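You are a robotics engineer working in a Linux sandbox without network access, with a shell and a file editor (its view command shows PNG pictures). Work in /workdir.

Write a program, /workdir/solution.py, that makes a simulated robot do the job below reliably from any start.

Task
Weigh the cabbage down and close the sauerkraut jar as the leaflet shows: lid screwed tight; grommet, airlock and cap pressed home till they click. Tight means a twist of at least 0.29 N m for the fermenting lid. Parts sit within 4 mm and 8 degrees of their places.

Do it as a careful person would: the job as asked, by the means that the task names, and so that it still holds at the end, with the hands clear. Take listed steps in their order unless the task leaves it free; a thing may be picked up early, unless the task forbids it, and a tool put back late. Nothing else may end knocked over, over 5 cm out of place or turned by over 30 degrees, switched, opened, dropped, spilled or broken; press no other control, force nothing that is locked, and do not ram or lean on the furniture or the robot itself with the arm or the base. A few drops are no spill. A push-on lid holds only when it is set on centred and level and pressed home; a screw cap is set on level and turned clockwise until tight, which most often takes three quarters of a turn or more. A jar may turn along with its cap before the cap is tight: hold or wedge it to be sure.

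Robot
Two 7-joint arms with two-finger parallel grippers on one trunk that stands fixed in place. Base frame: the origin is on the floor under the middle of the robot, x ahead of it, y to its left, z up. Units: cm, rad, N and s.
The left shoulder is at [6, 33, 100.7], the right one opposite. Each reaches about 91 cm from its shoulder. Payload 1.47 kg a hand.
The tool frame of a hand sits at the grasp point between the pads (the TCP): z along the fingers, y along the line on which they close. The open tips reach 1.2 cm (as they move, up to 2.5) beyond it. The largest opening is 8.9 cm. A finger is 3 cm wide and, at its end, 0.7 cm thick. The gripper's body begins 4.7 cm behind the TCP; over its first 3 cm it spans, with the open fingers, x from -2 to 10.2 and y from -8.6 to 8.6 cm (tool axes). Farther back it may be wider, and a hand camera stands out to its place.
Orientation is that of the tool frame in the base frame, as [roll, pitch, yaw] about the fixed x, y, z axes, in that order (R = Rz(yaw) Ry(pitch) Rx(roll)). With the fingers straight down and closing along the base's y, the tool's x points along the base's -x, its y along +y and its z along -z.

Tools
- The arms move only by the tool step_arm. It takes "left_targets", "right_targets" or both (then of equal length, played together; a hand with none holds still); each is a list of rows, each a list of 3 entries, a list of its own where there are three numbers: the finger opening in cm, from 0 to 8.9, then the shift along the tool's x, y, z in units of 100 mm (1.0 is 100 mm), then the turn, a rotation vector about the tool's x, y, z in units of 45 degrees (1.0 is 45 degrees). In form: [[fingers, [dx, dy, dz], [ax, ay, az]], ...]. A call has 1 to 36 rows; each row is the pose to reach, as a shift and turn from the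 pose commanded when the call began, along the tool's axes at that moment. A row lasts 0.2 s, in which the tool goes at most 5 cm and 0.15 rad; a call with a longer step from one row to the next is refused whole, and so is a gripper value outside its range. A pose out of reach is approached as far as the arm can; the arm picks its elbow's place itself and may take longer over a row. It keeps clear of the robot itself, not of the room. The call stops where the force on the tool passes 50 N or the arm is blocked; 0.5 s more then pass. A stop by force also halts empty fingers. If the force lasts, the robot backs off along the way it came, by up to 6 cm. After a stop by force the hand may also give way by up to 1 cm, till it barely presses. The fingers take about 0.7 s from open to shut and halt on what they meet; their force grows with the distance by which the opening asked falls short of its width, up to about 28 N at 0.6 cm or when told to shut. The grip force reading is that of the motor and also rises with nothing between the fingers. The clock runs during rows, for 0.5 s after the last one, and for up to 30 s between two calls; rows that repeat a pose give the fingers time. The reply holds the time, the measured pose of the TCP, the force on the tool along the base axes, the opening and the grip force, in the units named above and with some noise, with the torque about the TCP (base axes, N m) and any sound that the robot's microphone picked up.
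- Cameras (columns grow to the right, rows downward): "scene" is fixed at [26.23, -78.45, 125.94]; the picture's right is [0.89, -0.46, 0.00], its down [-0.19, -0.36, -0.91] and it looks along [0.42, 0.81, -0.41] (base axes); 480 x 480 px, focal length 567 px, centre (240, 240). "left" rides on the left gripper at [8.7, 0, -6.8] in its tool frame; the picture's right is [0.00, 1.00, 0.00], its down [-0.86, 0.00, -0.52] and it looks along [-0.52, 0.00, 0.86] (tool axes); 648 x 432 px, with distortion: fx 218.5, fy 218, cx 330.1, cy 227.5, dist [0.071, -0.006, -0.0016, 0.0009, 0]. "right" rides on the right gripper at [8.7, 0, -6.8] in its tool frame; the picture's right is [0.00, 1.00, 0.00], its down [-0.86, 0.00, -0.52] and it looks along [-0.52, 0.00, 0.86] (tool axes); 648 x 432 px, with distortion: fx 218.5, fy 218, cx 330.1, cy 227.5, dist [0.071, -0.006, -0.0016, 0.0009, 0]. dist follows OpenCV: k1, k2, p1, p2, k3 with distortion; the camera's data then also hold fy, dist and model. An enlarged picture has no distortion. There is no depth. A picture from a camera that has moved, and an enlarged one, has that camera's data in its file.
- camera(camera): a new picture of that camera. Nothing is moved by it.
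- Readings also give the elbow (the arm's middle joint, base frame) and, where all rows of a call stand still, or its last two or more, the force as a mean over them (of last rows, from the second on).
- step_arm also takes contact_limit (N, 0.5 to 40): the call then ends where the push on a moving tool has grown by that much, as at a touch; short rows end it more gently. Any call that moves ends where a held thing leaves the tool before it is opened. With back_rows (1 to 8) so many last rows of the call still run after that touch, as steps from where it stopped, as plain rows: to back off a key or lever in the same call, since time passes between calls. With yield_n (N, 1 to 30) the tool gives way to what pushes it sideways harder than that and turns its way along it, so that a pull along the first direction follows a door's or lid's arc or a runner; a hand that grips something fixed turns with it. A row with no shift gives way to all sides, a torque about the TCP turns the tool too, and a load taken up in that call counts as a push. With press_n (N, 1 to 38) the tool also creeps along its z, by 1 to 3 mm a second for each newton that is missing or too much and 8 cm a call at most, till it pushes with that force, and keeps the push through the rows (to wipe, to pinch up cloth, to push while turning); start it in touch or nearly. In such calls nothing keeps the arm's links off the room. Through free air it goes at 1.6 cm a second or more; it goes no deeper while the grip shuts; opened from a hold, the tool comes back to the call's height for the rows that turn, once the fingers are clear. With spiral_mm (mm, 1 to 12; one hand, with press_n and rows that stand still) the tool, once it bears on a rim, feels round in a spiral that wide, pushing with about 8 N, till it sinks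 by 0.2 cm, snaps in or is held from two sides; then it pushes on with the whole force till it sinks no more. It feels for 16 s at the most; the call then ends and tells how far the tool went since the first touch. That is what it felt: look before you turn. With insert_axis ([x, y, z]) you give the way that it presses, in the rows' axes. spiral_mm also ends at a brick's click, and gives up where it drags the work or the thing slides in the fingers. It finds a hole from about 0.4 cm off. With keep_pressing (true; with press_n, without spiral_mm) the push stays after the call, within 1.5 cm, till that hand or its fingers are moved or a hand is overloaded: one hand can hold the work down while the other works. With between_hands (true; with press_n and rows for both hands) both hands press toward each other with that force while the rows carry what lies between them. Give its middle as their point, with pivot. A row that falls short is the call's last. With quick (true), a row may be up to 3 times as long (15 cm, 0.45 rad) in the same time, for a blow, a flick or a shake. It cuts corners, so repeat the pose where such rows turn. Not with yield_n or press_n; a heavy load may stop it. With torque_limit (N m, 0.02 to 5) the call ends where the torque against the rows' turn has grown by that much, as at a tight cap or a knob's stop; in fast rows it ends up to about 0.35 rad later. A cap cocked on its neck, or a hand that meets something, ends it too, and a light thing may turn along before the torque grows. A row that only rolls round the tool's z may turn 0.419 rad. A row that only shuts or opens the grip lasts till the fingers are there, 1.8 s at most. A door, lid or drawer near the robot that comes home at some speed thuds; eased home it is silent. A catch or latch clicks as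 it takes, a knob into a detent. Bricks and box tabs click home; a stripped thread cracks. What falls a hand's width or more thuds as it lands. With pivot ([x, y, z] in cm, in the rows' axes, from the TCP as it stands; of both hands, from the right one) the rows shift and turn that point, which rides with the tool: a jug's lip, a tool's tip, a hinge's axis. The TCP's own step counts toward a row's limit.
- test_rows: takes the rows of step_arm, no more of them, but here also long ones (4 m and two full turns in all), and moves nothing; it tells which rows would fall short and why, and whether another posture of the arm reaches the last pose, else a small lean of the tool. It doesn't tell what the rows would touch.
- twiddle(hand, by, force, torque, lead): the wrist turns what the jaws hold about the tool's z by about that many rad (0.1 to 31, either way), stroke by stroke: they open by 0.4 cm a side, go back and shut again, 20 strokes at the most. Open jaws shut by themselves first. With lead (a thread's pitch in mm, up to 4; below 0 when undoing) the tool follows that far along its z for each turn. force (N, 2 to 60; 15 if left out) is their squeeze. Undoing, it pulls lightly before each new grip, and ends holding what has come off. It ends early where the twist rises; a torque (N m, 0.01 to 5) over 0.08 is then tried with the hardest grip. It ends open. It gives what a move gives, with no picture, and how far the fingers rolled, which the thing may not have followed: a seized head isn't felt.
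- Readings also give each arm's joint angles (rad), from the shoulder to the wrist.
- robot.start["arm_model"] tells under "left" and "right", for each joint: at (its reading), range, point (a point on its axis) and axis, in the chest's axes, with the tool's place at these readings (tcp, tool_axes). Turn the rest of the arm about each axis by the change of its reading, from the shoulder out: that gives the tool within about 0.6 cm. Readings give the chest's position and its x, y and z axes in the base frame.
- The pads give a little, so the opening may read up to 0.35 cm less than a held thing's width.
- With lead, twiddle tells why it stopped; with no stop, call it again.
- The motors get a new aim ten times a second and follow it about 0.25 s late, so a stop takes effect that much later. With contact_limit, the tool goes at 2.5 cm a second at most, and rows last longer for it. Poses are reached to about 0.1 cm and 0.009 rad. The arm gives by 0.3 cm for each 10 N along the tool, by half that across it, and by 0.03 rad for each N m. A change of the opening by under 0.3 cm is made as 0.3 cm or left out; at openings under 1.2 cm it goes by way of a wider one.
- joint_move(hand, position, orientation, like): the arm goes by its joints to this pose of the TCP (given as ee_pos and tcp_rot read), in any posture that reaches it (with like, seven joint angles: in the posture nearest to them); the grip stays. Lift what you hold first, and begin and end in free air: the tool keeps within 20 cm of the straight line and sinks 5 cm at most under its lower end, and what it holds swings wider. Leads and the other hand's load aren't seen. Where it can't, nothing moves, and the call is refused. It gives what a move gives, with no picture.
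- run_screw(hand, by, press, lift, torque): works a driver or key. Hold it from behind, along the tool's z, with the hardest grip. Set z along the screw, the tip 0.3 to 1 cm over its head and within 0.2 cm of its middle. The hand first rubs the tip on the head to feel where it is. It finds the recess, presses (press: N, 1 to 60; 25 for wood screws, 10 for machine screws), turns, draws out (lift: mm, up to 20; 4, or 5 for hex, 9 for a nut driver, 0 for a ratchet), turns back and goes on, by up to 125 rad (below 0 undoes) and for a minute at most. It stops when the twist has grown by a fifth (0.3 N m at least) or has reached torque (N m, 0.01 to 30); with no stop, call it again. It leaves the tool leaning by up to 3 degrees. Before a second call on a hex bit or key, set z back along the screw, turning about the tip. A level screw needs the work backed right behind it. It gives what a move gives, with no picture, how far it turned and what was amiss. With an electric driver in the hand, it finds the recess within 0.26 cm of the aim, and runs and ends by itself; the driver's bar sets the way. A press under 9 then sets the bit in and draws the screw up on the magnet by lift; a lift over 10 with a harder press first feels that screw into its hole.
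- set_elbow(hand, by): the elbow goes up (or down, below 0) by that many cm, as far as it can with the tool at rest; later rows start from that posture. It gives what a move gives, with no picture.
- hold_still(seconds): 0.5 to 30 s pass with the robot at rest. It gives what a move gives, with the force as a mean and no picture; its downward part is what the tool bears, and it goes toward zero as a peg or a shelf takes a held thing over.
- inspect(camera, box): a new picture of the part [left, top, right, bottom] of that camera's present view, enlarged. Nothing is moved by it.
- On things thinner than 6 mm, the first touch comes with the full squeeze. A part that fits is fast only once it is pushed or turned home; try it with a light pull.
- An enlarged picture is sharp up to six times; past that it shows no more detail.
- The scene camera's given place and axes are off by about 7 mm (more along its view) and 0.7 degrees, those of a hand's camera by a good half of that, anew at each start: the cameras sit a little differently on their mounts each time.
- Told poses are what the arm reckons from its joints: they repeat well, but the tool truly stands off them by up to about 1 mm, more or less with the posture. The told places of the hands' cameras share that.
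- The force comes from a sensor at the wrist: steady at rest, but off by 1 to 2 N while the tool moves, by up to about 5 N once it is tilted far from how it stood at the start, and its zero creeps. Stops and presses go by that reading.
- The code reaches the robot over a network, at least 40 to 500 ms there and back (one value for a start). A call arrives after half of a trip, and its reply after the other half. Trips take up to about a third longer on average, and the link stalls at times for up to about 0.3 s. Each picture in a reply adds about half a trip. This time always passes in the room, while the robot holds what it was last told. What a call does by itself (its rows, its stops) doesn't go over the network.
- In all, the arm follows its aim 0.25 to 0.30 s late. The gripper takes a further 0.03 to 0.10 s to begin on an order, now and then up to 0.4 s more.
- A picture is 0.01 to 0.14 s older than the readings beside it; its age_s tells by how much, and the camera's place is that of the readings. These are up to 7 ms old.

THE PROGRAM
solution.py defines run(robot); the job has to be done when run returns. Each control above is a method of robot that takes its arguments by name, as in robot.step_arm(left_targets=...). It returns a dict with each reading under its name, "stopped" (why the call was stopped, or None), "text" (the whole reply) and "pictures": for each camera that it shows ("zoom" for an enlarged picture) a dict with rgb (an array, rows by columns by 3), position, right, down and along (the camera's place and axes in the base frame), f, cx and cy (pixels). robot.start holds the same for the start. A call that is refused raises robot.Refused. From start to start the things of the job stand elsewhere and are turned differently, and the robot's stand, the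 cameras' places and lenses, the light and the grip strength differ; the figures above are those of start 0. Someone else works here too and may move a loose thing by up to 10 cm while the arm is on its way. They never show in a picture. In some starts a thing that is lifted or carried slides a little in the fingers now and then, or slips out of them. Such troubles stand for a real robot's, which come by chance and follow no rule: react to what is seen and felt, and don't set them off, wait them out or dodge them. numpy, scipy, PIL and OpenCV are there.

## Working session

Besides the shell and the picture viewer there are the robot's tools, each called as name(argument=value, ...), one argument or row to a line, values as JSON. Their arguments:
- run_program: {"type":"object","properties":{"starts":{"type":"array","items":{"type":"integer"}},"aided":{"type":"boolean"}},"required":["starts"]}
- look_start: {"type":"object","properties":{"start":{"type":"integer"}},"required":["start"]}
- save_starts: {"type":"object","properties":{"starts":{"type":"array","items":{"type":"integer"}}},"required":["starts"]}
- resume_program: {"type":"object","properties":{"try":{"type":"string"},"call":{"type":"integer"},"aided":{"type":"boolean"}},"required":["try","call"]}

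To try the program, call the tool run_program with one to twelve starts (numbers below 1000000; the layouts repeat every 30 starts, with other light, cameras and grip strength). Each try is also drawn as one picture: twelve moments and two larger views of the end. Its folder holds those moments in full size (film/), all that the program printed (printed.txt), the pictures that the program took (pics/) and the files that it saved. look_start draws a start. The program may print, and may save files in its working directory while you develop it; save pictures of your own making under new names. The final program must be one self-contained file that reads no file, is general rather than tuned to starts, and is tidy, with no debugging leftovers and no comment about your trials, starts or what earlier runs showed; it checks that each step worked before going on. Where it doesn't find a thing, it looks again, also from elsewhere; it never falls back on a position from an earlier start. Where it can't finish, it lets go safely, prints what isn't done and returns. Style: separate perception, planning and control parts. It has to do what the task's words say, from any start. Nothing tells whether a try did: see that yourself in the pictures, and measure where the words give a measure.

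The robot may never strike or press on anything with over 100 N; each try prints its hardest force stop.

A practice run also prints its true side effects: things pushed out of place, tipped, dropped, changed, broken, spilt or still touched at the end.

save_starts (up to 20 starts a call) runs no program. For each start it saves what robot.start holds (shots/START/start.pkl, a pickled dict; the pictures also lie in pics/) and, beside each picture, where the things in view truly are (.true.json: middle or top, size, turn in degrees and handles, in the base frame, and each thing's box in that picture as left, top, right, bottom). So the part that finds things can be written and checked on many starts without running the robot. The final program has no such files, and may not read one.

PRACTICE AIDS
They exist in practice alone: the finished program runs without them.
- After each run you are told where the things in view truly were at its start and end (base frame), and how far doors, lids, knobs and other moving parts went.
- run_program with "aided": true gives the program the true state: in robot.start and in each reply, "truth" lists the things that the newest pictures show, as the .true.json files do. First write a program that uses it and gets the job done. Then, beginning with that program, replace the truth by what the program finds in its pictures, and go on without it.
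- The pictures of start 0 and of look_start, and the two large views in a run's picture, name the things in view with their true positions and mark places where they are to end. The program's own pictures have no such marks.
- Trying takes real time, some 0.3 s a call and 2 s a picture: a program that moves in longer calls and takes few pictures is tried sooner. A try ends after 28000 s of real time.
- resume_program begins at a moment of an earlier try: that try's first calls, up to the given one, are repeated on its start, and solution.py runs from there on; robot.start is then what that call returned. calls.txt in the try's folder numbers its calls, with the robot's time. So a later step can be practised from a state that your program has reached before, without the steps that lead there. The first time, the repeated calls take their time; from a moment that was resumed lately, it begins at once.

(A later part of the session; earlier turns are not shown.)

```bash
cd /workdir && cat src/d_plan.py src/e_control.py
```

```text
# ======================================================================================
# Planning
# ======================================================================================

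class Reach:
    """How far an arm gets, from the lengths of its links."""

    def __init__(self, start, side):
        model = start["arm_model"][side]
        chest = Pose(np.array(start["chest position"], float), np.array(start["chest axes"], float).T)
        shoulder, elbow, wrist = np.array(model["point"], float)[[0, 3, 4]]
        behind = np.array(model["tool_axes"]) @ (wrist - model["tcp"])
        self.shoulder = chest.carry(shoulder)
        self.length = np.linalg.norm(elbow - shoulder) + np.linalg.norm(wrist - elbow)
        self.wrist_aside, self.wrist_along = np.hypot(*behind[:2]), behind[2]

    def spare(self, pose):
        """The length of arm that is left over with the tool at this pose."""
        x, y, z = pose.inverse().carry(self.shoulder)
        return self.length - np.hypot(np.hypot(x, y) - self.wrist_aside, z - self.wrist_along)

    def outward(self, place):
        return bearing(place - self.shoulder)


def tubes_of(thing, pose):
    if pose.tilt > 25 * DEG:
        middle = pose.carry(UP * thing.height / 2)
        extent = np.hypot(thing.radius, thing.height / 2)
        return [(*middle[:2], 0, extent, middle[2] + extent)]
    return [(*pose.carry([x, y, 0])[:2], inner, outer, pose.place[2] + top) for x, y, inner, outer, top in thing.lumps]


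def beside(points, tubes):
    """Level distances of the points from the tubes' walls."""
    distance = apart(points[:, None, :2], tubes[:, :2])
    return np.maximum(distance - tubes[:, 3], np.where(tubes[:, 2] > 0, tubes[:, 2] - distance, -np.inf))


def room(tool, opening, tubes):
    """The least distance between the hand and the tubes."""
    points = tool.carry(hand_points(opening))
    return np.maximum(beside(points, tubes), points[:, 2:] - tubes[:, 4]).min()


def grip_pose(grip, place, heading, lean, side):
    axes = tool_axes(heading, lean)
    corner = place + UP * grip.height - 0.1 * direction(heading) + side * grip.aside * axes[:, 1]
    return Pose(corner - axes @ [-1.5 * min(1, lean / LEAN), 0, tip_length(grip.width)], axes)


HEADING_STEP = 10 * DEG
HEADINGS = np.arange(-17, 18) * HEADING_STEP
LEAST_SPARE = 0.9


def merit(reach, tool, opening, tubes, least_room):
    """How good a pose of the hand is; minus infinity where it cannot be taken."""
    spare = min(reach.spare(tool), reach.spare(tool.shifted(3 * UP)))
    twist = abs(wrap(heading_of(tool) - reach.outward(tool.place)))
    if spare < LEAST_SPARE or twist > 130 * DEG:
        return -np.inf
    free = room(tool, opening, tubes)
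    if free < least_room:
        return -np.inf
    return 2 * min(free, 0.4) + min(free, 1.5) + 0.25 * min(spare, 4) - 0.3 * twist


@dataclass
class Transfer:
    """Take a part with the tool at `grasp` and put it at `goal` with the hand at `heading`."""
    merit: float
    grasp: Pose
    opening: float
    goal: Pose
    heading: float


def plan_transfer(reach, thing, pose, goal, tubes, leans, banned=(), shunned=()):
    """The best way to take the thing from its pose and put it at the goal, or None."""
    grip, best = thing.grip, None
    release = grip.width + 0.4
    turned = 0.0 if thing.round else wrap(goal.yaw - pose.yaw)
    for rank, lean in enumerate(leans):
        for side in (1, -1) if grip.aside else (1,):
            puts = np.array([merit(reach, grip_pose(grip, goal.place + 0.4 * UP, h, lean, side), release, tubes, -0.45)
                             for h in HEADINGS])
            if not np.isfinite(puts.max()):
                continue
            for opening in (grip.opening, grip.width + 0.9):
                for k in [np.argmax(puts)] if thing.round else np.flatnonzero(np.isfinite(puts)):
                    for heading in HEADINGS if thing.round else [wrap(HEADINGS[k] - turned)]:
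                        grasp = grip_pose(grip, pose.place, heading, lean, side)
                        total = merit(reach, grasp, opening, tubes, 0.05) + puts[k] - 0.8 * rank
                        total -= 1.5 * (opening < grip.opening)
                        total -= sum(2 * np.exp(-(wrap(heading - other) / 0.4) ** 2) for other in shunned)
                        if np.isfinite(total) and (best is None or total > best.merit):
                            best = Transfer(total, grasp, opening, goal, HEADINGS[k])
    return best


def free_spots(board, thing, tubes):
    """Places on the board with room for the thing and the fingers, roomiest first and well apart."""
    outline = cv2.convexHull(board[:, :2].astype(np.float32))
    inside = np.array([cv2.pointPolygonTest(outline, (float(x), float(y)), True) for x, y, _ in board])
    free = np.minimum(beside(board, tubes * [1, 1, 0, 1, 1]).min(1) - 1.0, inside) - thing.radius
    spots = []
    for k in np.argsort(-free):
        if free[k] > 0.2 and all(apart(board[k], other) > 5 for other in spots):
            spots.append(board[k])
    return spots


def plan_relay(reach, final_reach, thing, pose, goal, tubes, spots):
    """A transfer to a free spot from which the thing can then go to its goal, or gets nearer to that."""
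    grip, best = thing.grip, None
    side = 1
    puts = np.array([merit(final_reach, grip_pose(grip, goal.place + 0.4 * UP, h, LEAN, side), grip.width + 0.4,
                           tubes, -0.45) for h in HEADINGS])

    def merits(arm_reach, place, lean):
        return np.array([merit(arm_reach, grip_pose(grip, place, h, lean, side), grip.opening, tubes, 0.2)
                         for h in HEADINGS])

    picks = {lean: merits(reach, pose.place, lean) for lean in (12 * DEG, 22 * DEG, LEAN, 45 * DEG)}
    for spot in sorted(spots, key=lambda place: apart(place, reach.shoulder) + apart(place, final_reach.shoulder))[:8]:
        onward = merits(final_reach, spot, LEAN)[:, None] + puts
        if not np.isfinite(onward.max()):
            continue
        for lean, first in picks.items():
            if not np.isfinite(first.max()):
                continue
            totals = first[:, None] + merits(reach, spot, lean) - 0.02 * apart(spot, pose.place)
            turns = HEADINGS - HEADINGS[:, None]
            if thing.round:
                totals += onward.max()
            else:
                steps = np.arange(36) * HEADING_STEP
                left = np.abs(wrap(goal.yaw - pose.yaw - steps[:, None, None] - turns))
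                later = (onward - 6 * np.maximum(0, left - HEADING_STEP / 2)).max(axis=(1, 2))
                totals += later[np.round(turns / HEADING_STEP).astype(int) % 36]
            take, put = np.unravel_index(np.argmax(totals), totals.shape)
            if np.isfinite(totals[take, put]) and (best is None or totals[take, put] > best.merit):
                best = Transfer(totals[take, put], grip_pose(grip, pose.place, HEADINGS[take], lean, side),
                                grip.opening, upright(spot, pose.yaw + turns[take, put]), HEADINGS[put])
    return best


def plan_route(start, goal, points, tubes, floor):
    """Tool poses from start to goal that keep the points of hand and load over the tubes."""
    first, last = heading_of(start), heading_of(goal)
    leaning = turn(-UP * first) @ start.axes
    change = turn_of(turn(-UP * last) @ goal.axes @ leaning.T)
    count = int(max(apart(start.place, goal.place) / 2, abs(last - first) / 0.1, np.linalg.norm(change) / 0.1)) + 2
    poses = [Pose(start.place + s * (goal.place - start.place),
                  turn(UP * (first + s * (last - first))) @ turn(s * change) @ leaning) for s in np.linspace(0, 1, count)]
    heights = np.zeros(count)
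    for k, pose in enumerate(poses):
        placed = pose.carry(points)
        under = np.where(beside(placed, tubes * [1, 1, 0, 1, 1]) < 2.0, tubes[:, 4], floor).max(1)
        heights[k] = max(min(start.place[2], goal.place[2]), pose.place[2] + np.max(under + 1.5 - placed[:, 2]))
    heights[0], heights[-1] = max(heights[0], start.place[2]), max(heights[-1], goal.place[2])
    order = np.arange(count)
    heights = np.max(heights - 2.0 * np.maximum(0, np.abs(order - order[:, None]) - 1), axis=1)
    return [Pose(np.array([*pose.place[:2], z]), pose.axes) for pose, z in zip(poses, heights)] + [goal]


# ======================================================================================
# Control
# ======================================================================================

STEADY_PUSHES, BRIEF_PUSHES = (9, 19), (27, 33, 39, 45)


class Setback(Exception):
    """A step went wrong in a way that a new try may mend."""


class Slipped(Setback):
    """The part has left the fingers."""


class Stuck(Exception):
    """The job cannot be finished."""


class Link:
    """Passes calls to the robot and keeps the latest readings and the count of joints heard to click home."""

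    def __init__(self, robot):
        self.robot, self.start, self.Refused = robot, robot.start, robot.Refused
        self.readings = dict(robot.start)
        self.latched = 0

    def call(self, name, **arguments):
        reply = getattr(self.robot, name)(**arguments)
        self.readings.update(reply)
        for line in reply["text"].splitlines():
            if line.startswith("heard"):
                self.latched = max(0, self.latched + line.count("snap") + line.count("click") - line.count("pop"))
        return reply


class Arm:
    def __init__(self, link, side):
        self.link, self.side = link, side
        self.reach = Reach(link.start, side)
        self.aim = self.pose             # the pose last commanded
        self.order = WIDE_OPEN           # the opening last commanded
        self.load = None                 # the item in the fingers
        self.held = None                 # its pose in the tool frame

    def _reading(self, name):
        return np.array(self.link.readings[f"{self.side}_{name}"], float)

    @property
    def pose(self):
        return Pose(self._reading("ee_pos"), Rotation.from_euler("xyz", self._reading("tcp_rot")).as_matrix())

    @property
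    def width(self):
        return float(np.clip(self._reading("grip_width"), 0, WIDE_OPEN))

    @property
    def force(self):
        """The mean force over the last call's still rows."""
        return self._reading("mean force")

    @property
    def twist(self):
        return self._reading("wrist_torque")[2]

    @property
    def wound_up(self):
        """Whether forearm or upper arm have rolled so far that the arm's reach suffers."""
        return np.abs(self._reading("joint angles")[[2, 4]]).max() > 1.35

    def pinches(self, grip):
        return (self._reading("gripper_force") > 2.0
                and max(self.order + 0.06, grip.width - 0.55) < self.width < grip.width + 0.45)

    def play(self, poses, **options):
        """Run through the poses, one a row. Tells whether the robot stopped the call."""
        back = self.aim.inverse()
        rows = [[float(self.order), (back.carry(pose.place) / 10).tolist(),
                 (turn_of(back.axes @ pose.axes) / (45 * DEG)).tolist()] for pose in poses]
        reply = self.link.call("step_arm", **{f"{self.side}_targets": rows}, **options)
        self.aim = poses[-1]
        if reply["stopped"] or "commanded pose is now" in reply["text"] or "press_n" in options:
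            self.aim = self.pose
        if self.load and ("left the tool" in reply["text"] or not self.pinches(self.load.thing.grip)):
            raise Slipped(f"the {self.load.thing.name} slipped out of the fingers")
        return bool(reply["stopped"])

    def move(self, *waypoints, step=3.0, swing=0.12, rest=0, **options):
        """Go through the waypoints in rows no longer than step and swing. Tells whether it was stopped."""
        poses, last = [], self.aim
        for pose in waypoints:
            shift, change = pose.place - last.place, turn_of(pose.axes @ last.axes.T)
            count = int(max(np.linalg.norm(shift) / step, np.linalg.norm(change) / swing)) + 1
            poses += [Pose(last.place + s * shift, turn(s * change) @ last.axes) for s in np.arange(1, count + 1) / count]
            last = pose
        poses += [last] * rest
        return any(self.play(batch, **options) for batch in np.array_split(poses, (len(poses) + 23) // 24))

    def shift(self, by, **options):
        return self.move(self.aim.shifted(by), **options)

    def set_fingers(self, opening):
        self.order = opening
        self.move(self.aim, rest=2)

    def let_go(self, opening):
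        self.load = self.held = None
        self.set_fingers(opening)

    def steer(self, point, goal, tolerance=0.03):
        """Correct the pose until a point of the tool frame reads at the goal.

        Each correction ends moving down, so that the joints' friction is as in the descent to come."""
        for _ in range(4):
            miss = goal - self.pose.carry(point)
            if apart(miss, 0) < tolerance and abs(miss[2]) < 0.15:
                return
            aim = self.aim.shifted(np.clip(miss, -0.6, 0.6))
            self.move(aim.shifted(0.7 * UP), aim.shifted(0.6 * UP), aim, step=0.3, rest=1)

    def lower(self, depth, step=0.15, limit=3.0):
        """Go straight down until something is touched. Gives the depth that is left."""
        goal = self.pose.place[2] - depth
        for _ in range(3):
            free = self._reading("wrist_force")[2]
            if not self.shift(-UP * (self.pose.place[2] - goal), step=step, contact_limit=limit):
                break
            touched = self.pose.place[2]
            if touched - goal < 0.15:
                break
            self.shift(-0.2 * UP, rest=2)
            if touched - self.pose.place[2] < 0.1 or self.force[2] - free > 2.5:
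                self.move(self.pose, step=1)
                break
        return self.pose.place[2] - goal

    def ease_in(self, force):
        """Push down lightly, giving way sideways, so that a chamfer can guide the part."""
        down = (self.aim.axes.T @ -UP).tolist()
        for push in (force, 1):
            self.play([self.aim] * 8, press_n=push, insert_axis=down, yield_n=1.2)

    def press_home(self):
        """Push straight down, harder and harder, until there is a click; then ease off to a light push."""
        self.move(self.aim, rest=2)
        latched, unloaded = self.link.latched, self.force
        outward = direction(self.reach.outward(self.aim.place))
        sideways = np.cross(UP, outward)

        def deeper(depth):
            """The arm gives like a spring; aim so that it bends the tool neither aside nor askew."""
            return Pose(self.aim.place - depth * (UP + 0.16 * outward), turn(0.0125 * depth * sideways) @ self.aim.axes)

        def lag():
            return self.pose.place[2] - self.aim.place[2]

        stiffness = 18.0
        for force in STEADY_PUSHES + BRIEF_PUSHES:
            push = self.force - unloaded
            aim = deeper(max(0.0, force - push[2]) / stiffness)
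            aim = aim.shifted(0.02 * (push @ outward) * outward + 0.06 * (push @ sideways) * sideways)
            rows = [aim] if force in STEADY_PUSHES else [aim] * 4 + [self.aim]
            if self.move(*rows, step=1, rest=2) or self.link.latched > latched:
                break
            if force in STEADY_PUSHES:
                stiffness = np.clip((self.force - unloaded)[2] / max(0.1, lag()), 7, 40)
        if lag() > 0.6:
            self.move(deeper(0.6 - lag()), step=0.6, rest=1)

    def take_posture(self, pose):
        """Go to the pose with the elbow up and the wrist unflipped."""
        like = [float(self.reach.outward(pose.place)), 0.2, 0, 1.7, 0, 0.6, 0]
        for _ in range(2):
            try:
                self.link.call("joint_move", hand=self.side, position=pose.place.tolist(), like=like,
                               orientation=Rotation.from_matrix(pose.axes).as_euler("xyz").tolist())
                self.aim = self.pose
                return
            except self.link.Refused:
                self.move(Pose((self.aim.place + pose.place) / 2, self.aim.axes))
        self.move(pose)

    def park(self):
        """Draw the hand back beside its shoulder."""
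        shoulder = self.reach.shoulder
        height = max(self.aim.place[2], shoulder[2] + 6)
        outside = np.array([shoulder[0] + 32, shoulder[1] + 13 * np.sign(shoulder[1]), height])
        nearer = self.aim.place + 0.15 * (outside - self.aim.place)
        self.move(Pose(np.array([*nearer[:2], height]), self.aim.axes), Pose(outside, self.aim.axes), step=4)
```

```bash
cd /workdir && sed -n 1,290p src/f_job.py
```

```text
# ======================================================================================
# The job
# ======================================================================================

# Places over the table, from the right shoulder, where the camera goes to look for things.
LOOKOUTS = np.array([(56, 22, 14), (66, 8, 10), (60, 40, 10), (48, 2, 10), (70, 24, 8)], float)
# Heading and lean in degrees; the camera's distance, and how far ahead and aside of the part it looks.
CALIBRATION_LOOKS = [(0, 31, 25, 0, 0), (0, 10, 22, 2, 6), (60, 10, 22, 0, 0), (0, 10, 20, -2, -6),
                     (-60, 10, 22, 0, 0), (0, 22, 21, 0, 0)]
ENOUGH_OUTLINE = 0.55
TIGHT_TWIST, AIMED_TWIST = 0.35, 0.46
TRIES = 8


class Job:
    def __init__(self, robot):
        self.link = Link(robot)
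        self.right, self.left = Arm(self.link, "right"), Arm(self.link, "left")
        self.eyes = {arm: Eye(self.link, arm) for arm in (self.right, self.left)}
        self.items = [Item(thing) for thing in (DISC, WEIGHT, WEIGHT, RING, LID, GROMMET, CUP, BELL, CAP)]
        self.disc, _, _, self.ring, self.lid, self.grommet, self.cup, self.bell, self.cap = self.items
        self.jar = Item(JAR, fitted=True)
        self.board = None
        self.racks = {}

    # ---- What is where ----

    @property
    def floor(self):
        return self.board[0, 2]

    def tubes(self, without=None):
        tubes = [(*place[:2], *RACK_LUMP[2:4], self.floor + RACK_LUMP[4]) for place in self.racks.values()]
        for item in self.items + [self.jar]:
            if item.pose and item is not without:
                tubes += tubes_of(item.thing, item.pose)
        return np.array(tubes, float)

    def survey(self, lookout):
        arm, eye = self.right, self.eyes[self.right]
        tool = eye.tool_for(arm.reach.shoulder + lookout, 0, 0.0)
        if self.board is None:
            arm.move(tool, rest=1)
        else:
            self.travel(arm, tool, WIDE_OPEN)
        return eye.wide()

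    def notice(self, view):
        """Bring the loose parts' poses up to date from a wide view. Gives those that were seen."""
        view.balance(self.board)
        loose = [item for item in self.items if not item.fitted]
        seen = []
        for item in loose:
            if item.pose and view.sees(item.pose.carry(item.thing.spots)).mean() > 0.6:
                pose, support = locate(view, item.thing, item.pose, 0.8, loose_z=0.05)
                if support > ENOUGH_OUTLINE:
                    item.pose = pose.shifted(UP * (item.pose.place - pose.place))
                    seen.append(item)
        middle = self.board.mean(0)
        for item in loose:
            hidden = item.pose and view.sees(item.pose.carry(item.thing.spots)).mean() <= 0.6
            if item in seen or hidden:
                continue
            taken = [other.pose.place for other in self.items + [self.jar] if other.pose and other is not item]
            for height in sorted({0.0, IN_RACK.get(item.thing, 0.0)}, reverse=True):
                pose = discover(view, item.thing, grid(middle + UP * height, (26, 38, 0), 0.35), taken)
                if pose:
                    item.pose = pose
                    seen.append(item)
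                    if height:
                        self.racks.setdefault(item, pose.place)
                    break
        return seen

    def get_bearings(self):
        """Clear the left arm away, calibrate the right camera, and find the board, the jar and the parts."""
        arm, eye = self.right, self.eyes[self.right]
        self.left.park()
        arm.take_posture(eye.tool_for(arm.reach.shoulder + LOOKOUTS[0], 0, 0.0))
        for lookout in LOOKOUTS:
            view = self.survey(lookout)
            if self.board is None:
                self.find_board(view)
            if self.board is None:
                continue
            self.notice(view)
            if not self.jar.pose:
                matches = search(view, CABBAGE, grid(self.board.mean(0), (30, 40, 0), 0.5), [np.eye(3)], 0.9)
                self.jar.pose = matches[0][1] if matches and matches[0][0] > 0.3 else None
            if all(item.pose for item in self.items + [self.jar]):
                break
        if not self.jar.pose:
            raise Stuck("the jar or its lid is nowhere to be seen")
        self.calibrate(arm, self.lid)
        self.measure_jar()
        self.read_label()

    def find_board(self, view):
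        """The lid's known size tells how far below the camera the board lies."""
        places = grid(view.camera.place + [8, 0, -40], (28, 36, 15), (0.8, 0.8, 1.5))
        pale = view.sample(view.tint_map(GREEN), view.project(places[:, None] + LID.spots)).min(1)
        for score, guess in search(view, LID, places[pale > np.quantile(pale, 0.97)], [np.eye(3)], 0.8):
            pose, support = refine(view, LID, guess, slack(3.0), reach=1.0)
            if score * support > 0.5:
                self.lid.pose = pose
                self.board = board_area(view, pose.place)

    def sight(self, arm, item):
        """Where a part seems to be from several sides, as (camera pose, place)."""
        eye, sightings = self.eyes[arm], []
        for heading, lean, distance, ahead, aside in CALIBRATION_LOOKS:
            heading = arm.reach.outward(item.pose.place) + heading * DEG
            target = item.pose.place + UP * 1.5 + turn(UP * heading) @ [ahead, aside, 0]
            tools = [eye.tool_for(target, distance + farther, heading, (lean + more) * DEG)
                     for more in (0, 10, 20) for farther in (0, 5, 10)]
            tool = next((tool for tool in tools if merit(arm.reach, tool, WIDE_OPEN, self.tubes(), 3.0) > -np.inf), None)
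            if tool:
                self.travel(arm, tool, WIDE_OPEN, rest=3)
                view = eye.close_up((item.pose.place + UP, item.thing.radius + 2.5))
                pose, support = locate(view, item.thing, item.pose, 2.0, loose_z=2.0)
                pose, support = refine(view, item.thing, pose, slack(2.0))
                if support > 0.6:
                    item.pose = pose
                    sightings.append((view.camera, pose.place))
        return sightings

    def feel_board(self, arm):
        """The board's height, by a light touch at a free spot; None if that is not near the height seen."""
        tubes, probe = self.tubes(), Grip(2.0, 2.0, 2.0, 0.0)
        tools = [grip_pose(probe, spot, arm.reach.outward(spot), LEAN, 1) for spot in free_spots(self.board, CAP, tubes)]
        tool = max(tools, key=lambda pose: merit(arm.reach, pose, probe.opening, tubes, 1.0))
        self.travel(arm, tool.shifted(UP * 0.8), probe.opening, rest=2)
        arm.lower(1.5, step=0.1, limit=2.0)
        height = arm.pose.carry(hand_points(round(arm.width, 1)))[:, 2].min()
        arm.shift(3 * UP)
        return height if abs(height - self.floor) < 0.6 else None

    def calibrate(self, arm, item):
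        """Find how the camera sits on its mount, and the board's height."""
        eye = self.eyes[arm]
        for _ in range(4):
            eye.error = Pose(np.zeros(3))
            sightings = self.sight(arm, item)
            if len(sightings) >= 4:
                error, place, miss = solve_mount(sightings, self.floor, 3.0)
                if miss < 0.2:
                    self.set_floor(place[2])
                    height = self.feel_board(arm)
                    if height is not None:
                        eye.error, place, _ = solve_mount(sightings, height, 0.02)
                        item.pose = Pose(place, item.pose.axes)
                        return self.set_floor(height)
            self.find(item)
        raise Stuck("the hand camera could not be calibrated")

    def set_floor(self, height):
        self.board[:, 2] = height
        for item in self.items + [self.jar]:
            if item.pose:
                item.pose.place[2] = height + (IN_RACK[item.thing] if item in self.racks else 0.0)

    def hover_over(self, arm, target, distance, heading=None):
        """Take the camera over the target, or as near to that as the arm gets."""
        eye, outward = self.eyes[arm], arm.reach.outward(target)
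        tubes = self.tubes()
        for lean in (LEAN, 40 * DEG, 50 * DEG, 60 * DEG):
            for more in (0, 3, 6, 10, 15):
                for angle in (outward if heading is None else heading, outward):
                    tool = eye.tool_for(target, distance + more, angle, lean)
                    if merit(arm.reach, tool, WIDE_OPEN, tubes, 2.0) > -np.inf:
                        return self.travel(arm, tool, WIDE_OPEN, rest=2)
        raise Setback("there is no place to look from")

    def look_at_jar(self):
        """A close view straight down on the jar and what has been put on it."""
        top = max(item.pose.place[2] + item.thing.height for item in self.items + [self.jar]
                  if item.pose and apart(item.pose.place, self.jar.pose.place) < 4)
        middle = np.array([*self.jar.pose.place[:2], top])
        self.hover_over(self.right, middle, 15.5)
        return self.eyes[self.right].close_up((middle, 4.0), (self.jar.pose.place + UP * JAR.height, 6.2))

    def measure_jar(self):
        for _ in range(4):
            before = self.jar.pose
            pose, support = locate(self.look_at_jar(), JAR, before, 2.5)
            if support > 0.3:
                self.jar.pose = pose
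            if support > 0.7 and apart(pose.place, before.place) < 0.4:
                return
        raise Stuck("the jar's mouth could not be made out")

    def read_label(self):
        """The weights lie to either side of the line through the label."""
        arm, eye, foot = self.right, self.eyes[self.right], self.jar.pose.place
        outward = arm.reach.outward(foot)
        for side in (0, -1, 1):
            spot = foot - 22 * direction(outward + side * 55 * DEG) + 32 * UP
            tool = eye.tool_for(spot, 0, outward, LEAN)
            if merit(arm.reach, tool, WIDE_OPEN, self.tubes(), 2.0) > -np.inf:
                self.travel(arm, tool, WIDE_OPEN, rest=1)
                angle = label_bearing(eye.close_up((foot + 4 * UP, 9.0)), foot)
                if angle is not None:
                    self.jar.pose = upright(foot, angle)
                    return
        self.jar.pose = upright(foot, outward)

    def find(self, item):
        """Look closely at a loose part, after searching for it if it is not where it was."""
        arm = self.right
        for lookout in [None, *LOOKOUTS]:
            if lookout is not None and item not in self.notice(self.survey(lookout)):
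                continue
            for _ in range(3):
                if not item.pose:
                    break
                before = item.pose
                self.hover_over(arm, before.place + UP * item.thing.height, 16)
                if item not in self.notice(self.eyes[arm].wide()):
                    break
                if apart(before.place, item.pose.place) < 2.5 and self.measure(item):
                    return
        raise Stuck(f"the {item.thing.name} is nowhere to be seen")

    def measure(self, item):
        """Fix a loose part's pose from an enlarged view. Tells whether it showed there."""
        thing = item.thing
        view = self.eyes[self.right].close_up(ball_round(thing, item.pose))
        pose, support = locate(view, thing, item.pose, 0.6, loose_z=1.0)
        if support < ENOUGH_OUTLINE:
            return False
        level = self.floor + (IN_RACK[thing] if item in self.racks and apart(pose.place, self.racks[item]) < 1.5 else 0)
        item.pose = pose
        if abs(pose.place[2] - level) < 0.45:
            item.pose = item.home = upright([*pose.place[:2], level], pose.yaw)
        return True

    # ---- Handling ----

    def travel(self, arm, goal, opening=None, rest=0):
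        """Go to a pose in free air, over whatever is in the way."""
        if arm.wound_up:
            self.unwind(arm)
        if not self.go(arm, goal, opening, rest):
            self.unwind(arm)
            if not self.go(arm, goal, opening, rest):
                raise Setback("the hand did not get where it was sent")

    def go(self, arm, goal, opening=None, rest=0):
        points = hand_points(round(max(arm.width, opening or 0), 1))
        if arm.load:
            points = np.concatenate([points, arm.held.carry(arc(arm.load.thing.radius, 12)[0])])
        route = plan_route(arm.aim, goal, points, self.tubes(without=arm.load), self.floor)
        if opening is not None and opening != arm.order:
            if route[0].place[2] > arm.aim.place[2] + 0.1 and room(arm.aim, opening, self.tubes()) < 1.0:
                arm.move(route[0])
            arm.order = opening
        arm.move(*route, step=4.0 if arm.load is None else 3.0, rest=rest)
        return np.linalg.norm(arm.pose.place - goal.place) < 1.0

    def unwind(self, arm):
        """Take the arm back to its plain posture, high over the board."""
        outward = arm.reach.outward(arm.aim.place)
        lean = min(LEAN, np.pi - arm.aim.tilt)
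        high = Pose(arm.reach.shoulder + 50 * direction(outward) + 8 * UP, tool_axes(outward, lean))
        self.go(arm, Pose(high.place, arm.aim.axes))
        arm.take_posture(high)

    def pick_up(self, arm, item, transfer):
        thing, grasp = item.thing, transfer.grasp
        grip = thing.grip
        over = thing.height - grip.height + 1.5
        self.travel(arm, grasp.shifted(UP * over), transfer.opening, rest=1)
        arm.steer(np.zeros(3), grasp.place + UP * over, tolerance=0.08)
        if arm.lower(arm.pose.place[2] - grasp.place[2], step=0.4, limit=4.0) > 0.25:
            raise Setback(f"the fingers met something on their way to the {thing.name}")
        view = self.eyes[arm].close_up(ball_round(thing, item.pose))
        guess = upright(item.pose.place, heading_of(arm.pose)) if thing.round else item.pose
        pose, support = locate(view, IN_HAND[BELL] if thing is BELL else thing, guess, 0.6, 0.02 if thing is BELL else 0.1, 0)
        if support < 0.4 or apart(pose.place, item.pose.place) > 0.3:
            raise Setback(f"the {thing.name} is no longer between the fingers")
        arm.set_fingers(grip.order)
        if not arm.pinches(grip):
            arm.set_fingers(transfer.opening)
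            raise Setback(f"the fingers missed the {thing.name}")
        held = arm.pose.inverse() @ upright([*pose.place[:2], guess.place[2]], guess.yaw)
        held.place[1] = np.sign(held.place[1]) * grip.aside
        arm.load, arm.held = item, held
        arm.shift(UP * 3.0, step=1.0)
```

```bash
cd /workdir && sed -n 290,540p src/f_job.py; cat tmp/an.py; cat tmp/vw.py
```

```text
    def tool_to_put(self, arm, goal, heading):
        """The tool's pose that has the held part level at the goal."""
        hold = arm.held.inverse()
        yaw = heading - heading_of(hold) if arm.load.thing.round else goal.yaw
        return upright(goal.place, yaw) @ hold

    def check_hold(self, arm, view):
        """Measure how the part sits in the fingers, in case it has slid."""
        thing, tool = arm.load.thing, arm.pose
        pose, support = locate_held(view, thing, tool @ arm.held, heading_of(tool))
        if support > 0.45:
            arm.held = tool.inverse() @ pose

    def put_down(self, arm, goal, heading):
        """Stand the held part on the board, or in its rack."""
        item = arm.load
        clear = 1.0 + (RACK_LUMP[4] if item in self.racks else 0.0)
        self.travel(arm, self.tool_to_put(arm, goal, heading).shifted(UP * (clear + 1)), rest=1)
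        self.check_hold(arm, self.eyes[arm].close_up(ball_round(item.thing, arm.pose @ arm.held)))
        arm.move(self.tool_to_put(arm, goal, heading).shifted(UP * clear), step=0.5, rest=1)
        arm.steer(arm.held.place, goal.place + UP * clear, tolerance=0.06)
        arm.lower(clear + 0.6, step=0.25)
        self.release(arm, item.thing.grip.opening)
        item.pose = upright([*item.pose.place[:2], goal.place[2]], item.pose.yaw)

    def release(self, arm, opening):
        item = arm.load
        item.pose = arm.pose @ arm.held
        arm.let_go(opening)
        arm.shift(UP * (item.thing.height - item.thing.grip.height + 1.0), step=1.0)

    def fetch(self, item, seat):
        """Take the part in a grip with which it can be put at its seat. Gives the heading to put it with."""
        arm, shunned = self.right, []
        for _ in range(TRIES):
            self.find(item)
            tubes = self.tubes(without=item)
            transfer = plan_transfer(arm.reach, item.thing, item.pose, seat, tubes, (LEAN, 42 * DEG), shunned=shunned)
            relay = None if transfer else plan_relay(arm.reach, arm.reach, item.thing, item.pose, seat, tubes,
                                                     free_spots(self.board, item.thing, tubes))
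            if not transfer and not relay:
                raise Stuck(f"the {item.thing.name} cannot be reached")
            try:
                self.pick_up(arm, item, transfer or relay)
                if transfer:
                    return transfer.heading
                self.put_down(arm, relay.goal, relay.heading)
            except Setback as setback:
                print(f"Trying again: {setback}.")
                shunned.append(heading_of((transfer or relay).grasp))
                self.recover(arm)
        raise Stuck(f"the {item.thing.name} could not be picked up")

    def recover(self, arm):
        """After a setback: draw the hand straight up, and put back what it still holds."""
        item = arm.load
        if item and not arm.pinches(item.thing.grip):
            below = (arm.pose @ arm.held).place
            item.pose = item.pose if apart(below, item.pose.place) < 1 else upright([*below[:2], self.floor], item.pose.yaw)
            arm.load = arm.held = None
        arm.shift(UP * 4, step=1.0)
        if arm.load:
            transfer = plan_transfer(arm.reach, item.thing, item.home, item.home, self.tubes(without=item), (LEAN, 42 * DEG))
            self.put_down(arm, item.home, transfer.heading if transfer else heading_of(arm.aim))

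    # ---- Fitting the parts ----

    def seat_of(self, item):
        """The part that this one is lined up with, this one's seat, and the height of the rim that it passes."""
        thing, jar = item.thing, self.jar.pose
        base = next(other for other in [self.jar] + self.items if other.thing is SEATS[thing][0])
        seat = upright([*base.pose.place[:2], jar.place[2] + SEATS[thing][1]])
        if thing is WEIGHT:
            other, = (it for it in self.items if it.thing is WEIGHT and it is not item)
            facing = other.pose.yaw + np.pi if other.fitted else item.pose.yaw
            yaw = min((jar.yaw + side * np.pi / 2 for side in (1, -1)), key=lambda a: abs(wrap(a - facing)))
            seat = upright(seat.place + PEG_FROM_AXIS * direction(yaw), yaw)
        return base, seat, base.pose.place[2] + base.thing.height

    def line_up(self, item, heading):
        """See base and held part in one picture, then bring the part just over the rim."""
        arm, eye = self.right, self.eyes[self.right]
        base, seat, rim = self.seat_of(item)
        tool = self.tool_to_put(arm, seat, heading).shifted(UP * (rim + 1.8 - seat.place[2]))
        camera = (tool @ eye.told @ eye.error).place
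        self.travel(arm, tool.shifted((base.pose.place - camera) * [1, 1, 0]), rest=3)
        view = eye.close_up(ball_round(item.thing, arm.pose @ arm.held),
                            (base.pose.place + UP * base.thing.height, base.thing.radius + 0.8))
        self.check_hold(arm, view)
        pose, support = locate(view, base.thing, base.pose, 0.5, loose_z=0.05)
        if support > 0.3:
            base.pose = Pose(np.array([*pose.place[:2], base.pose.place[2]]), base.pose.axes)
        _, seat, rim = self.seat_of(item)
        over = upright([*seat.place[:2], rim + 0.35], seat.yaw)
        tool = self.tool_to_put(arm, over, heading)
        arm.move(tool.shifted(UP * 1.2), tool, step=1.0, rest=2)
        arm.steer(arm.held.place, over.place)
        return seat, rim

    def set_in(self, item, heading):
        """Lower the held part to its seat, or as near as the fingers can follow it."""
        arm, thing = self.right, item.thing
        for attempt in range(6):
            seat, rim = self.line_up(item, heading)
            if attempt > 1:
                arm.steer(arm.held.place, (arm.pose @ arm.held).place + 0.08 * direction(attempt * np.pi / 2))
            tubes, opening = self.tubes(without=item), round(thing.grip.width + 0.1, 1)
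            depths = np.arange(0, (arm.pose @ arm.held).place[2] - seat.place[2] + 0.6, 0.05)
            cramped = [d for d in depths if room(arm.pose.shifted(-UP * d), opening, tubes) < -0.02]
            left = arm.lower(cramped[0] - 0.1 if cramped and thing in (WEIGHT, BELL) else depths[-1])
            if thing in (GROMMET, CUP) and (arm.pose @ arm.held).place[2] > seat.place[2] + 0.3:
                arm.ease_in(6)
            foot = (arm.pose @ arm.held).place[2]
            if left < 0.15 or foot < (rim - 0.05 if thing is RING else seat.place[2] + min(0.7, (rim - seat.place[2]) / 2)):
                return
            print(f"The {thing.name} has caught on the rim; lining it up again.")
            arm.shift(UP * (rim + 1.5 - foot), step=0.7)
        raise Setback(f"the {thing.name} does not go in")

    def inspect_fit(self, item, leeway):
        """Look whether the part sits at its seat; the leeway runs from 0 (exacting) to 1 (just good enough)."""
        _, seat, _ = self.seat_of(item)
        item.pose = seat
        pose, support = locate(self.look_at_jar(), item.thing, seat, 0.8, loose_z=0.4)
        if support < 0.45:
            return False
        high = pose.place[2] - seat.place[2] - (0.0 if item.thing is RING else 0.15)
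        askew = 0.0 if item.thing.round else abs(wrap(pose.yaw - seat.yaw))
        good = apart(pose.place, seat.place) < 0.24 + 0.1 * leeway and -0.8 < high < 0.22 + 0.2 * leeway
        good = good and askew < (3.5 + 3 * leeway) * DEG
        item.pose = upright([*pose.place[:2], seat.place[2]], pose.yaw) if abs(high) < 0.3 or good else pose
        return good

    def press_on_top(self, item, wanted):
        """Press with the fingertips until that many joints have clicked home. Tells whether they have."""
        arm = self.right
        for _ in range(3):
            if self.link.latched >= wanted:
                break
            opening = 2.7 if item.thing is CUP else 0.8
            top = item.pose.place + UP * item.thing.height
            outward = arm.reach.outward(top)
            tool = grip_pose(Grip(opening, opening, opening, 0.0), top + 0.1 * direction(outward), outward, LEAN, 1)
            self.travel(arm, tool.shifted(UP * 0.8), opening, rest=2)
            arm.steer(np.zeros(3), tool.place + UP * 0.8)
            arm.lower(1.3)
            arm.press_home()
            arm.move(tool.shifted(UP * 2), step=0.7)
        return self.link.latched >= wanted

    def fit(self, item):
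        arm, thing = self.right, item.thing
        for attempt in range(TRIES):
            try:
                if not item.pose:
                    self.find(item)
                self.set_in(item, self.fetch(item, self.seat_of(item)[1]))
                wanted = CLICKING.index(thing) + 1 if thing in CLICKING else 0
                if self.link.latched < wanted:
                    arm.press_home()
                self.release(arm, thing.grip.width + (0.35 if thing is WEIGHT else 0.8))
                if self.inspect_fit(item, min(1, attempt / 3)) and self.press_on_top(item, wanted):
                    item.fitted = True
                    return
                print(f"The {thing.name} does not sit right yet.")
            except Setback as setback:
                print(f"Trying again: {setback}.")
                self.recover(arm)
        raise Stuck(f"the {thing.name} could not be fitted")

    def tighten_lid(self):
        """Turn the lid clockwise, stroke by stroke, until it resists with the twist asked for."""
        arm, lid, grip = self.right, self.lid, LID.grip
        axis = lid.pose.place.copy()
        lowest = axis[2] - LID_TRAVEL
        lean = next(lean for lean in (LEAN, 42 * DEG, 52 * DEG) if arm.reach.spare(
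            grip_pose(grip, axis, arm.reach.outward(axis), lean, 1)) > 2.0)
        headings = [h for h in arm.reach.outward(axis) + np.arange(-50, 51, 5) * DEG
                    if arm.reach.spare(grip_pose(grip, axis, h, lean, 1)) > 1.3]
        first, last = headings[-1], headings[0]

        def hand_at(heading):
            return grip_pose(grip, axis, heading, lean, 1)

        def arc_to(heading, sink):
            begin = heading_of(arm.aim)
            shares = np.linspace(0, 1, int(abs(heading - begin) / 0.06) + 2)[1:]
            return [hand_at(begin + s * (heading - begin)).shifted(-UP * sink * s) for s in shares]

        self.travel(arm, hand_at(first).shifted(3 * UP), grip.opening)
        arm.move(hand_at(first), step=0.5, contact_limit=5)
        turned, twist = 0.0, 0.0
        for _ in range(24):
            arm.move(arm.aim, rest=2)
            idle = arm.twist
            arm.set_fingers(grip.order)
            if not arm.pinches(grip):
                arm.set_fingers(grip.opening)
                raise Setback("the fingers missed the lid's knob")
            sink = min(axis[2] - lowest, THREAD_PITCH * (first - last) / (2 * np.pi)) if turned > 0.5 else 0.0
            stopped = arm.move(*arc_to(last, max(0.0, sink)), rest=1, torque_limit=0.3)
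            twist = arm.twist - idle
            while (stopped or twist > 0.15) and twist < AIMED_TWIST and heading_of(arm.aim) > last - 4 * DEG:
                arm.move(arm.aim.turned(-UP * (1.0 if twist > 0.12 else 3.0) * DEG, axis), rest=2)
                twist = arm.twist - idle
            stroke = first - heading_of(arm.pose)
            turned += stroke
            axis[2] -= max(0.0, sink) * stroke / (first - last)
            arm.set_fingers(grip.opening)
            if twist >= TIGHT_TWIST:
                break
            arm.move(*arc_to(first, 0.0), swing=0.13)
        arm.shift(UP * 3, step=1.0)
        lid.pose = upright([*axis[:2], lowest])
        pose, support = locate(self.look_at_jar(), LID, lid.pose, 0.6, loose_z=0.4)
        if support > ENOUGH_OUTLINE:
            lid.pose = upright([*pose.place[:2], lowest])
        if twist < TIGHT_TWIST or (support > ENOUGH_OUTLINE and pose.place[2] > lowest + 0.35):
            raise Stuck("the lid is not tight")

    def do(self):
        self.get_bearings()
        self.fit(self.disc)
        for weight in sorted(self.items[1:3], key=lambda item: -apart(item.pose.place, self.right.reach.shoulder)
                             if item.pose else 0):
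            self.fit(weight)
        self.fit(self.ring)
        self.fit(self.lid)
        self.tighten_lid()
        for item in (self.grommet, self.cup, self.bell, self.cap):
            self.fit(item)

    def finish(self):
        arm = self.right
        if arm.load:
            self.recover(arm)
        if self.board is not None:
            self.survey(LOOKOUTS[0])


def run(robot):
    job = Job(robot)
    try:
        job.do()
        print("The jar is closed.")
    except (Stuck, Setback, robot.Refused) as trouble:
        missing = ", ".join(item.thing.name for item in job.items if not item.fitted)
        print(f"Not finished: {trouble}. Not fitted: {missing or 'nothing'}.")
    job.finish()
"""anomalies in the dev logs of a run"""
import sys,glob,re,numpy as np
for d in sorted(glob.glob(f'/workdir/runs/{sys.argv[1]}*')):
    print('#####',d.split('/')[-1]); L=open(d+'/log.txt').read().split('\n'); tz=[]; last=''; snaps=[]
    for i,l in enumerate(L):
        show=False
        m=re.search(r'\] (\S+) +.*? s (\d\.\d+) d \[(.*?)\].*?(?:err \[(.*?)\] Ttilt (\S+))?(?: Tyaw (\S+))?\s*$',l)
        if m:
            who=m[1]; s=float(m[2]); dd=np.array(m[3].split(),float); e=np.array(m[4].split(),float) if m[4] else np.zeros(3)
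            if who=='sight': show=s<.7
            else:
                show=s<(.4 if who=='line_up' else .62) or np.abs(e[:2]).max()>.2 or abs(e[2])>(.4 if who=='measure' else .28) or (m[5] not in(None,'0','1')) or (who in('HELD','inspect_fit') and np.abs(dd).max()>.25)
                if m[6]:
                    y=float(re.search(r' yaw (\S+)',l)[1]); 
                    if abs((y-float(m[6])+180)%360-180)>2.5: show=True
                    if who=='inspect_fit' and abs(abs(y)-90)>2.5: show=True
        elif 'Tz' in l: tz.append(re.search(r'Tz (\S+)',l)[1])
        elif 'push [' in l: pass
        elif 'heard: snap' in l: snaps.append(re.sub(r'push \[ *\S+ +\S+ +(\S+?) *\] z \S+',r'\1N',L[i+1].strip())+(' BLK' if 'blocked' in l else '')+(' !'+l if 'pop' in l else ''))
        elif l.startswith('      ['): show='CONTACT' not in l and 'torque grew' not in l
        elif l.startswith('   UNW'): show=True
        elif l.startswith(('   ','==','cpu')): show=False
        else: show=bool(l.strip())
        if l.startswith('== fit'): last=l
        if show: print(re.sub(r' +',' ',l)[:170])
    print('  Tz',' '.join(tz[-5:]),'| snaps',snaps)
"""rebuild the program's views of a run; overlay outlines"""
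import pickle,glob,sys,os
from PIL import Image
exec(''.join(open(f'/workdir/src/{f}.py').read() for f in ('a_base','b_parts','c_percep','d_plan')))
np.set_printoptions(precision=2,suppress=True,linewidth=170)
TH={t.name:t for t in (JAR,DISC,WEIGHT,RING,LID,GROMMET,CUP,BELL,CAP)}
NAMES={'jar':'sauerkraut jar','lid':'fermenting lid','grommet':'rubber grommet'}
class _A: pass
def views(run):
    d=glob.glob(f'/workdir/runs/{run}*')[0] if not os.path.isdir(f'/workdir/runs/{run}') else f'/workdir/runs/{run}'
    V=pickle.load(open(d+'/views.pkl','rb')); P=[p for p in sorted(glob.glob(d+'/pics/*.png'),key=lambda p:int(os.path.basename(p).split('_')[0])) if not os.path.basename(p).startswith('000')]
    assert len(P)==len(V),(len(P),len(V))
    for v,p in zip(V,P): v['file']=p
    return {v['n']:v for v in V}
def view(v):
    e=Eye.__new__(Eye); e.arm=_A(); e.arm.pose=Pose(*v['tool']); e.arm.width=v['width']
    pic=dict(v['meta'],rgb=np.array(Image.open(v['file']).convert('RGB')))
    cam=Pose(*v['cam']); e.error=Pose(np.zeros(3)); e.told=e.arm.pose.inverse()@cam
    pic.update(position=cam.place,right=cam.axes[:,0],down=cam.axes[:,1],along=cam.axes[:,2])
    return e._view(pic)
def truth(v,thing,near=None):
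    c=[t for t in v['truth'] or [] if t['name']==NAMES.get(thing.name,thing.name)]
    if not c: return None
    near=v['tool'][0] if near is None else near
    t=min(c,key=lambda t:np.linalg.norm(np.array(t['centre'])-near))
    R=turn(UP*t['yaw']*DEG)
    return Pose(np.array(t['centre'])-R@[.25 if thing is WEIGHT else 0,0,thing.height/2],R)
def draw(w,thing,poses,crop=None,size=420):
    img=np.clip(w.rgb-12,0,255).astype(np.uint8)
    px=w.project(poses[0].carry(np.concatenate([arc(thing.radius+(crop or 1.0),16)[0]+UP*z for z in (0,thing.height)])))
    c=(px.min(0)+px.max(0))/2; h=np.ptp(px,axis=0).max()/2; k=size/(2*h)
    M=np.array([[k,0,-(c[0]-h)*k],[0,k,-(c[1]-h)*k]]); M2=M.copy(); M2[:,2]+=0.5*k-0.5
    img=cv2.warpAffine(img,M2,(size,size),flags=cv2.INTER_CUBIC)
    for pose,col in zip(poses,[(0,255,0),(255,0,0),(0,255,255)]):
        for wall in thing.walls:
            pts,_=silhouette(wall,pose.place[None],pose.axes,w.camera.place); hid=w.hides(pts[0])
            for p,hd in zip(w.project(pts[0]),hid):
                q=(M@[*p,1]-0.5)*16; cv2.circle(img,(int(q[0]),int(q[1])),10 if hd else 20,(255,255,0) if hd else col,-1,cv2.LINE_AA,4)
    return img
def sheet(imgs,out,cols=3):
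    imgs=list(imgs)
    while len(imgs)%cols: imgs.append(np.zeros_like(imgs[0]))
    Image.fromarray(np.vstack([np.hstack(imgs[k:k+cols]) for k in range(0,len(imgs),cols)])).save(out)
```

```bash
cd /workdir && ls runs | tail -12 && grep -n "Tz\|torque" runs/030_start8/log.txt | cut -c1-200 | tail -40; echo; grep -n "Tz\|torque" runs/030_start13/log.txt | cut -c1-200 | tail -22
```

```text
029_start0
029_start11
029_start13
029_start5
030_start1
030_start13
030_start3
030_start4
030_start6
030_start7
030_start8
030_start9
64:        h 15 z 91.78 Tz 0.05 F [ 0.2 -1.4  0. ] w 4.0
65:        h -22 z 91.7 Tz 0.02 F [-1.4 -1.4  0. ] w 4.0
66:        h 15 z 91.76 Tz 0.03 F [-1.3 -0.3 -0.1] w 4.08
67:        h -22 z 91.71 Tz 0.02 F [1.4 0.7 0. ] w 4.08
68:        h 15 z 91.73 Tz 0.01 F [ 0.1 -0.4  0.1] w 4.05
69:        h -22 z 91.7 Tz -0.01 F [-0.7 -1.1  0.2] w 4.05
70:        h 14 z 91.62 Tz 0.02 F [ 0.3 -0.6  0. ] w 4.0
71:        h -22 z 91.58 Tz 0.01 F [-0.5 -1.3  0.3] w 4.0
72:        h 15 z 91.55 Tz -0.02 F [-1.2 -1.5  0.4] w 4.08
73:        h -22 z 91.5 Tz 0.02 F [-0.5 -0.8  0.3] w 4.08
74:        h 15 z 91.47 Tz 0.05 F [ 0.7 -0.8  0. ] w 4.05
75:      [179] ['stopped in row 12 (right hand): the torque grew by the amount asked'] z 91.43
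76:        h -21 z 91.43 Tz -0.13 F [ 1.  -1.2  0.2] w 3.97
77:        h -23 z 91.43 Tz 0.5 F [-0.8 -2.1  0.3] w 3.97

66:        h 15 z 91.82 Tz -0.02 F [ 0.1 -0.1  0.5] w 4.05
67:        h -22 z 91.76 Tz 0.02 F [-1.5 -0.4  0.4] w 4.05
68:        h 15 z 91.75 Tz -0.05 F [0.1 1.  0.6] w 4.08
69:        h -22 z 91.69 Tz 0.02 F [-0.8  0.3  0.4] w 4.08
70:        h 15 z 91.65 Tz 0.02 F [-1.5  0.9  0.5] w 3.99
71:        h -22 z 91.6 Tz 0.04 F [-1.9 -0.2  0.7] w 3.99
72:        h 14 z 91.59 Tz -0.04 F [-1.1  1.2  0.5] w 4.05
73:        h -22 z 91.52 Tz 0.02 F [-2.2 -0.6  0.3] w 4.05
74:        h 15 z 91.48 Tz -0.01 F [-1.6  0.5  0.4] w 4.08
75:      [178] ['stopped in row 10 (right hand): the torque grew by the amount asked'] z 91.49
76:        h -14 z 91.49 Tz -0.13 F [0.3 0.  0.5] w 3.96
77:        h -16 z 91.49 Tz 0.37 F [ 1.6 -0.7  0.4] w 3.96
78:        h -17 z 91.49 Tz 0.37 F [ 2.5 -1.3  0.5] w 3.99
79:        h -18 z 91.49 Tz 0.36 F [ 1.  -2.   0.6] w 3.99
80:        h -19 z 91.48 Tz 0.39 F [-0.6 -1.8  0.6] w 3.99
81:        h -20 z 91.48 Tz 0.41 F [ 0.6 -2.2  0.6] w 4.05
82:        h -21 z 91.48 Tz 0.31 F [-1.2 -2.1  1.1] w 4.05
83:        h -22 z 91.47 Tz 0.44 F [ 1.  -2.3  0.6] w 4.05
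84:        h -23 z 91.47 Tz 0.43 F [ 1.2 -2.7  0.4] w 4.08
85:        h -24 z 91.46 Tz 0.44 F [ 0.6 -3.   0.6] w 4.08
86:        h -25 z 91.46 Tz 0.3 F [ 3.2 -1.   0.5] w 4.08
87:        h -26 z 91.46 Tz 0.36 F [-0.3 -2.6  0.5] w 4.08
```

```bash
cd /workdir && for s in 13 6 9; do echo "#### $s"; awk '/== fit dust cap/{f=1} f' runs/030_start$s/log.txt | cut -c1-190 | tail -32; done
```

```text
#### 13
== fit dust cap t 559.8 call 262
   [265] measure     ust cap [ 66.57 -31.22  75.13] s 1.00 d [ 0.06 -0.04  0.23] tilt 0.0 err [ 0.07 -0.02  0.13] Ttilt 0
   [269] pick_up     ust cap [ 66.57 -31.24  75.09] s 0.99 d [ 0.   -0.02  0.19] tilt 0.0 err [ 0.07 -0.04  0.09] Ttilt 0
   [271] pick_up h 0->20 lean 31 goal [81.56 -8.94 95.05] merit 5.2 w 4.08 f 18.4 q [ 0.02 -0.45 -0.02]
   [273] HELD        ust cap [ 77.45 -10.09  97.94] s 0.97 d [ 0.06 -0.05  0.19] tilt 0.7 err [0.15 0.12 0.04] Ttilt 0
   [273] line_up     ock cup [81.61 -8.95 88.65] s 1.00 d [ 0.05 -0.01  0.  ] tilt 0.0 err [0.11 0.05 0.1 ] Ttilt 0
      [278] ['stopped in row 12 (right hand): CONTACT'] z 98.03
   [280] lower left 0.63 foot [81.59 -9.   95.11]
        push [-0.26  0.72  0.8 ] z 98.03 lag 0.01
        push [0.42 1.56 4.34] z 98.02 lag 0.50
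      [283] ['heard: snap, pop'] z 97.86
        push [ 3.4   1.8  20.62] z 97.86 lag 2.52
      [284] ['heard: snap'] z 96.14
        push [1.49 1.22 7.58] z 96.14 lag 1.72
        push [1.49 1.22 7.58] z 96.15 lag 0.61
   [285] press_home latched 3 foot [81.33 -9.08 93.23]
   [289] inspect_fit ust cap [81.59 -8.95 95.05] s 1.00 d [-0.02  0.01  0.  ] tilt 0.0 err [0.09 0.05 0.15] Ttilt 0
The jar is closed.
cpu 25 s
#### 6
== fit dust cap t 488.6 call 265
   [268] measure     ust cap [ 66.51 -31.27  74.81] s 1.00 d [ 0.03 -0.02 -0.08] tilt 0.0 err [ 0.01 -0.07 -0.19] Ttilt 0
   [272] pick_up     ust cap [ 66.54 -31.26  74.81] s 0.97 d [ 0.03  0.02 -0.08] tilt 0.0 err [ 0.04 -0.06 -0.19] Ttilt 0
   [274] pick_up h 0->20 lean 31 goal [81.55 -9.02 94.75] merit 5.2 w 4.08 f 26.8 q [ 0.   -0.33 -0.04]
   [276] HELD        ust cap [ 78.12 -10.39  97.39] s 0.87 d [ 0.04 -0.05 -0.02] tilt 0.4 err [ 0.12  0.01 -0.11] Ttilt 0
   [276] line_up     ock cup [81.53 -9.03 88.35] s 1.00 d [-0.02 -0.02 -0.01] tilt 0.0 err [ 0.03 -0.03 -0.2 ] Ttilt 0
      [280] ['stopped in row 12 (right hand): CONTACT'] z 98.04
   [282] lower left 0.73 foot [81.55 -9.01 94.89]
        push [ 0.05 -0.4   1.18] z 98.04 lag 0.00
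        push [ 0.55 -0.7   4.73] z 98.03 lag 0.49
      [285] ['heard: snap, pop'] z 97.89
        push [ 3.51  0.48 20.56] z 97.89 lag 2.48
      [286] ['heard: snap'] z 97.89
        push [ 3.65  0.43 20.89] z 97.89 lag 3.46
        push [ 3.65  0.43 20.89] z 97.9 lag 2.02
   [287] press_home latched 3 foot [81.52 -9.02 94.75]
   [291] inspect_fit ust cap [81.51 -9.   94.72] s 1.00 d [-0.02  0.04 -0.03] tilt 0.0 err [ 0.01  0.   -0.18] Ttilt 0
The jar is closed.
cpu 24 s
#### 9
== fit dust cap t 656.9 call 289
   [292] measure     ust cap [ 66.48 -31.16  74.92] s 1.00 d [ 0.03 -0.02  0.04] tilt 0.0 err [-0.02  0.04 -0.08] Ttilt 0
   [295] pick_up     ust cap [ 66.46 -31.15  74.89] s 0.97 d [-0.03  0.01 -0.  ] tilt 0.0 err [-0.04  0.05 -0.11] Ttilt 0
   [297] pick_up h 0->20 lean 31 goal [81.48 -8.94 94.89] merit 5.2 w 4.08 f 16.7 q [-0.05  0.02 -0.04]
   [299] HELD        ust cap [ 78.04 -10.28  97.56] s 0.88 d [ 0.01 -0.01 -0.  ] tilt 0.4 err [-0.06  0.02 -0.14] Ttilt 0
   [299] line_up     ock cup [81.46 -8.97 88.49] s 1.00 d [-0.02 -0.03 -0.01] tilt 0.0 err [-0.04  0.03 -0.06] Ttilt 0
      [302] ['stopped in row 12 (right hand): CONTACT'] z 98.11
   [304] lower left 0.62 foot [81.43 -8.95 94.94]
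        push [-1.7   0.27  0.56] z 98.11 lag 0.00
        push [-0.85  0.39  4.02] z 98.1 lag 0.49
      [307] ['heard: snap, pop'] z 97.96
        push [ 1.94  1.24 20.2 ] z 97.96 lag 2.55
      [308] ['heard: snap'] z 96.09
        push [0.36 0.76 6.22] z 96.09 lag 1.64
        push [0.36 0.76 6.22] z 96.09 lag 0.60
   [309] press_home latched 3 foot [81.1  -9.11 92.92]
   [313] inspect_fit ust cap [81.43 -8.96 94.85] s 1.00 d [-0.03  0.02 -0.05] tilt 0.0 err [-0.07  0.04 -0.05] Ttilt 0
The jar is closed.
cpu 26 s
```

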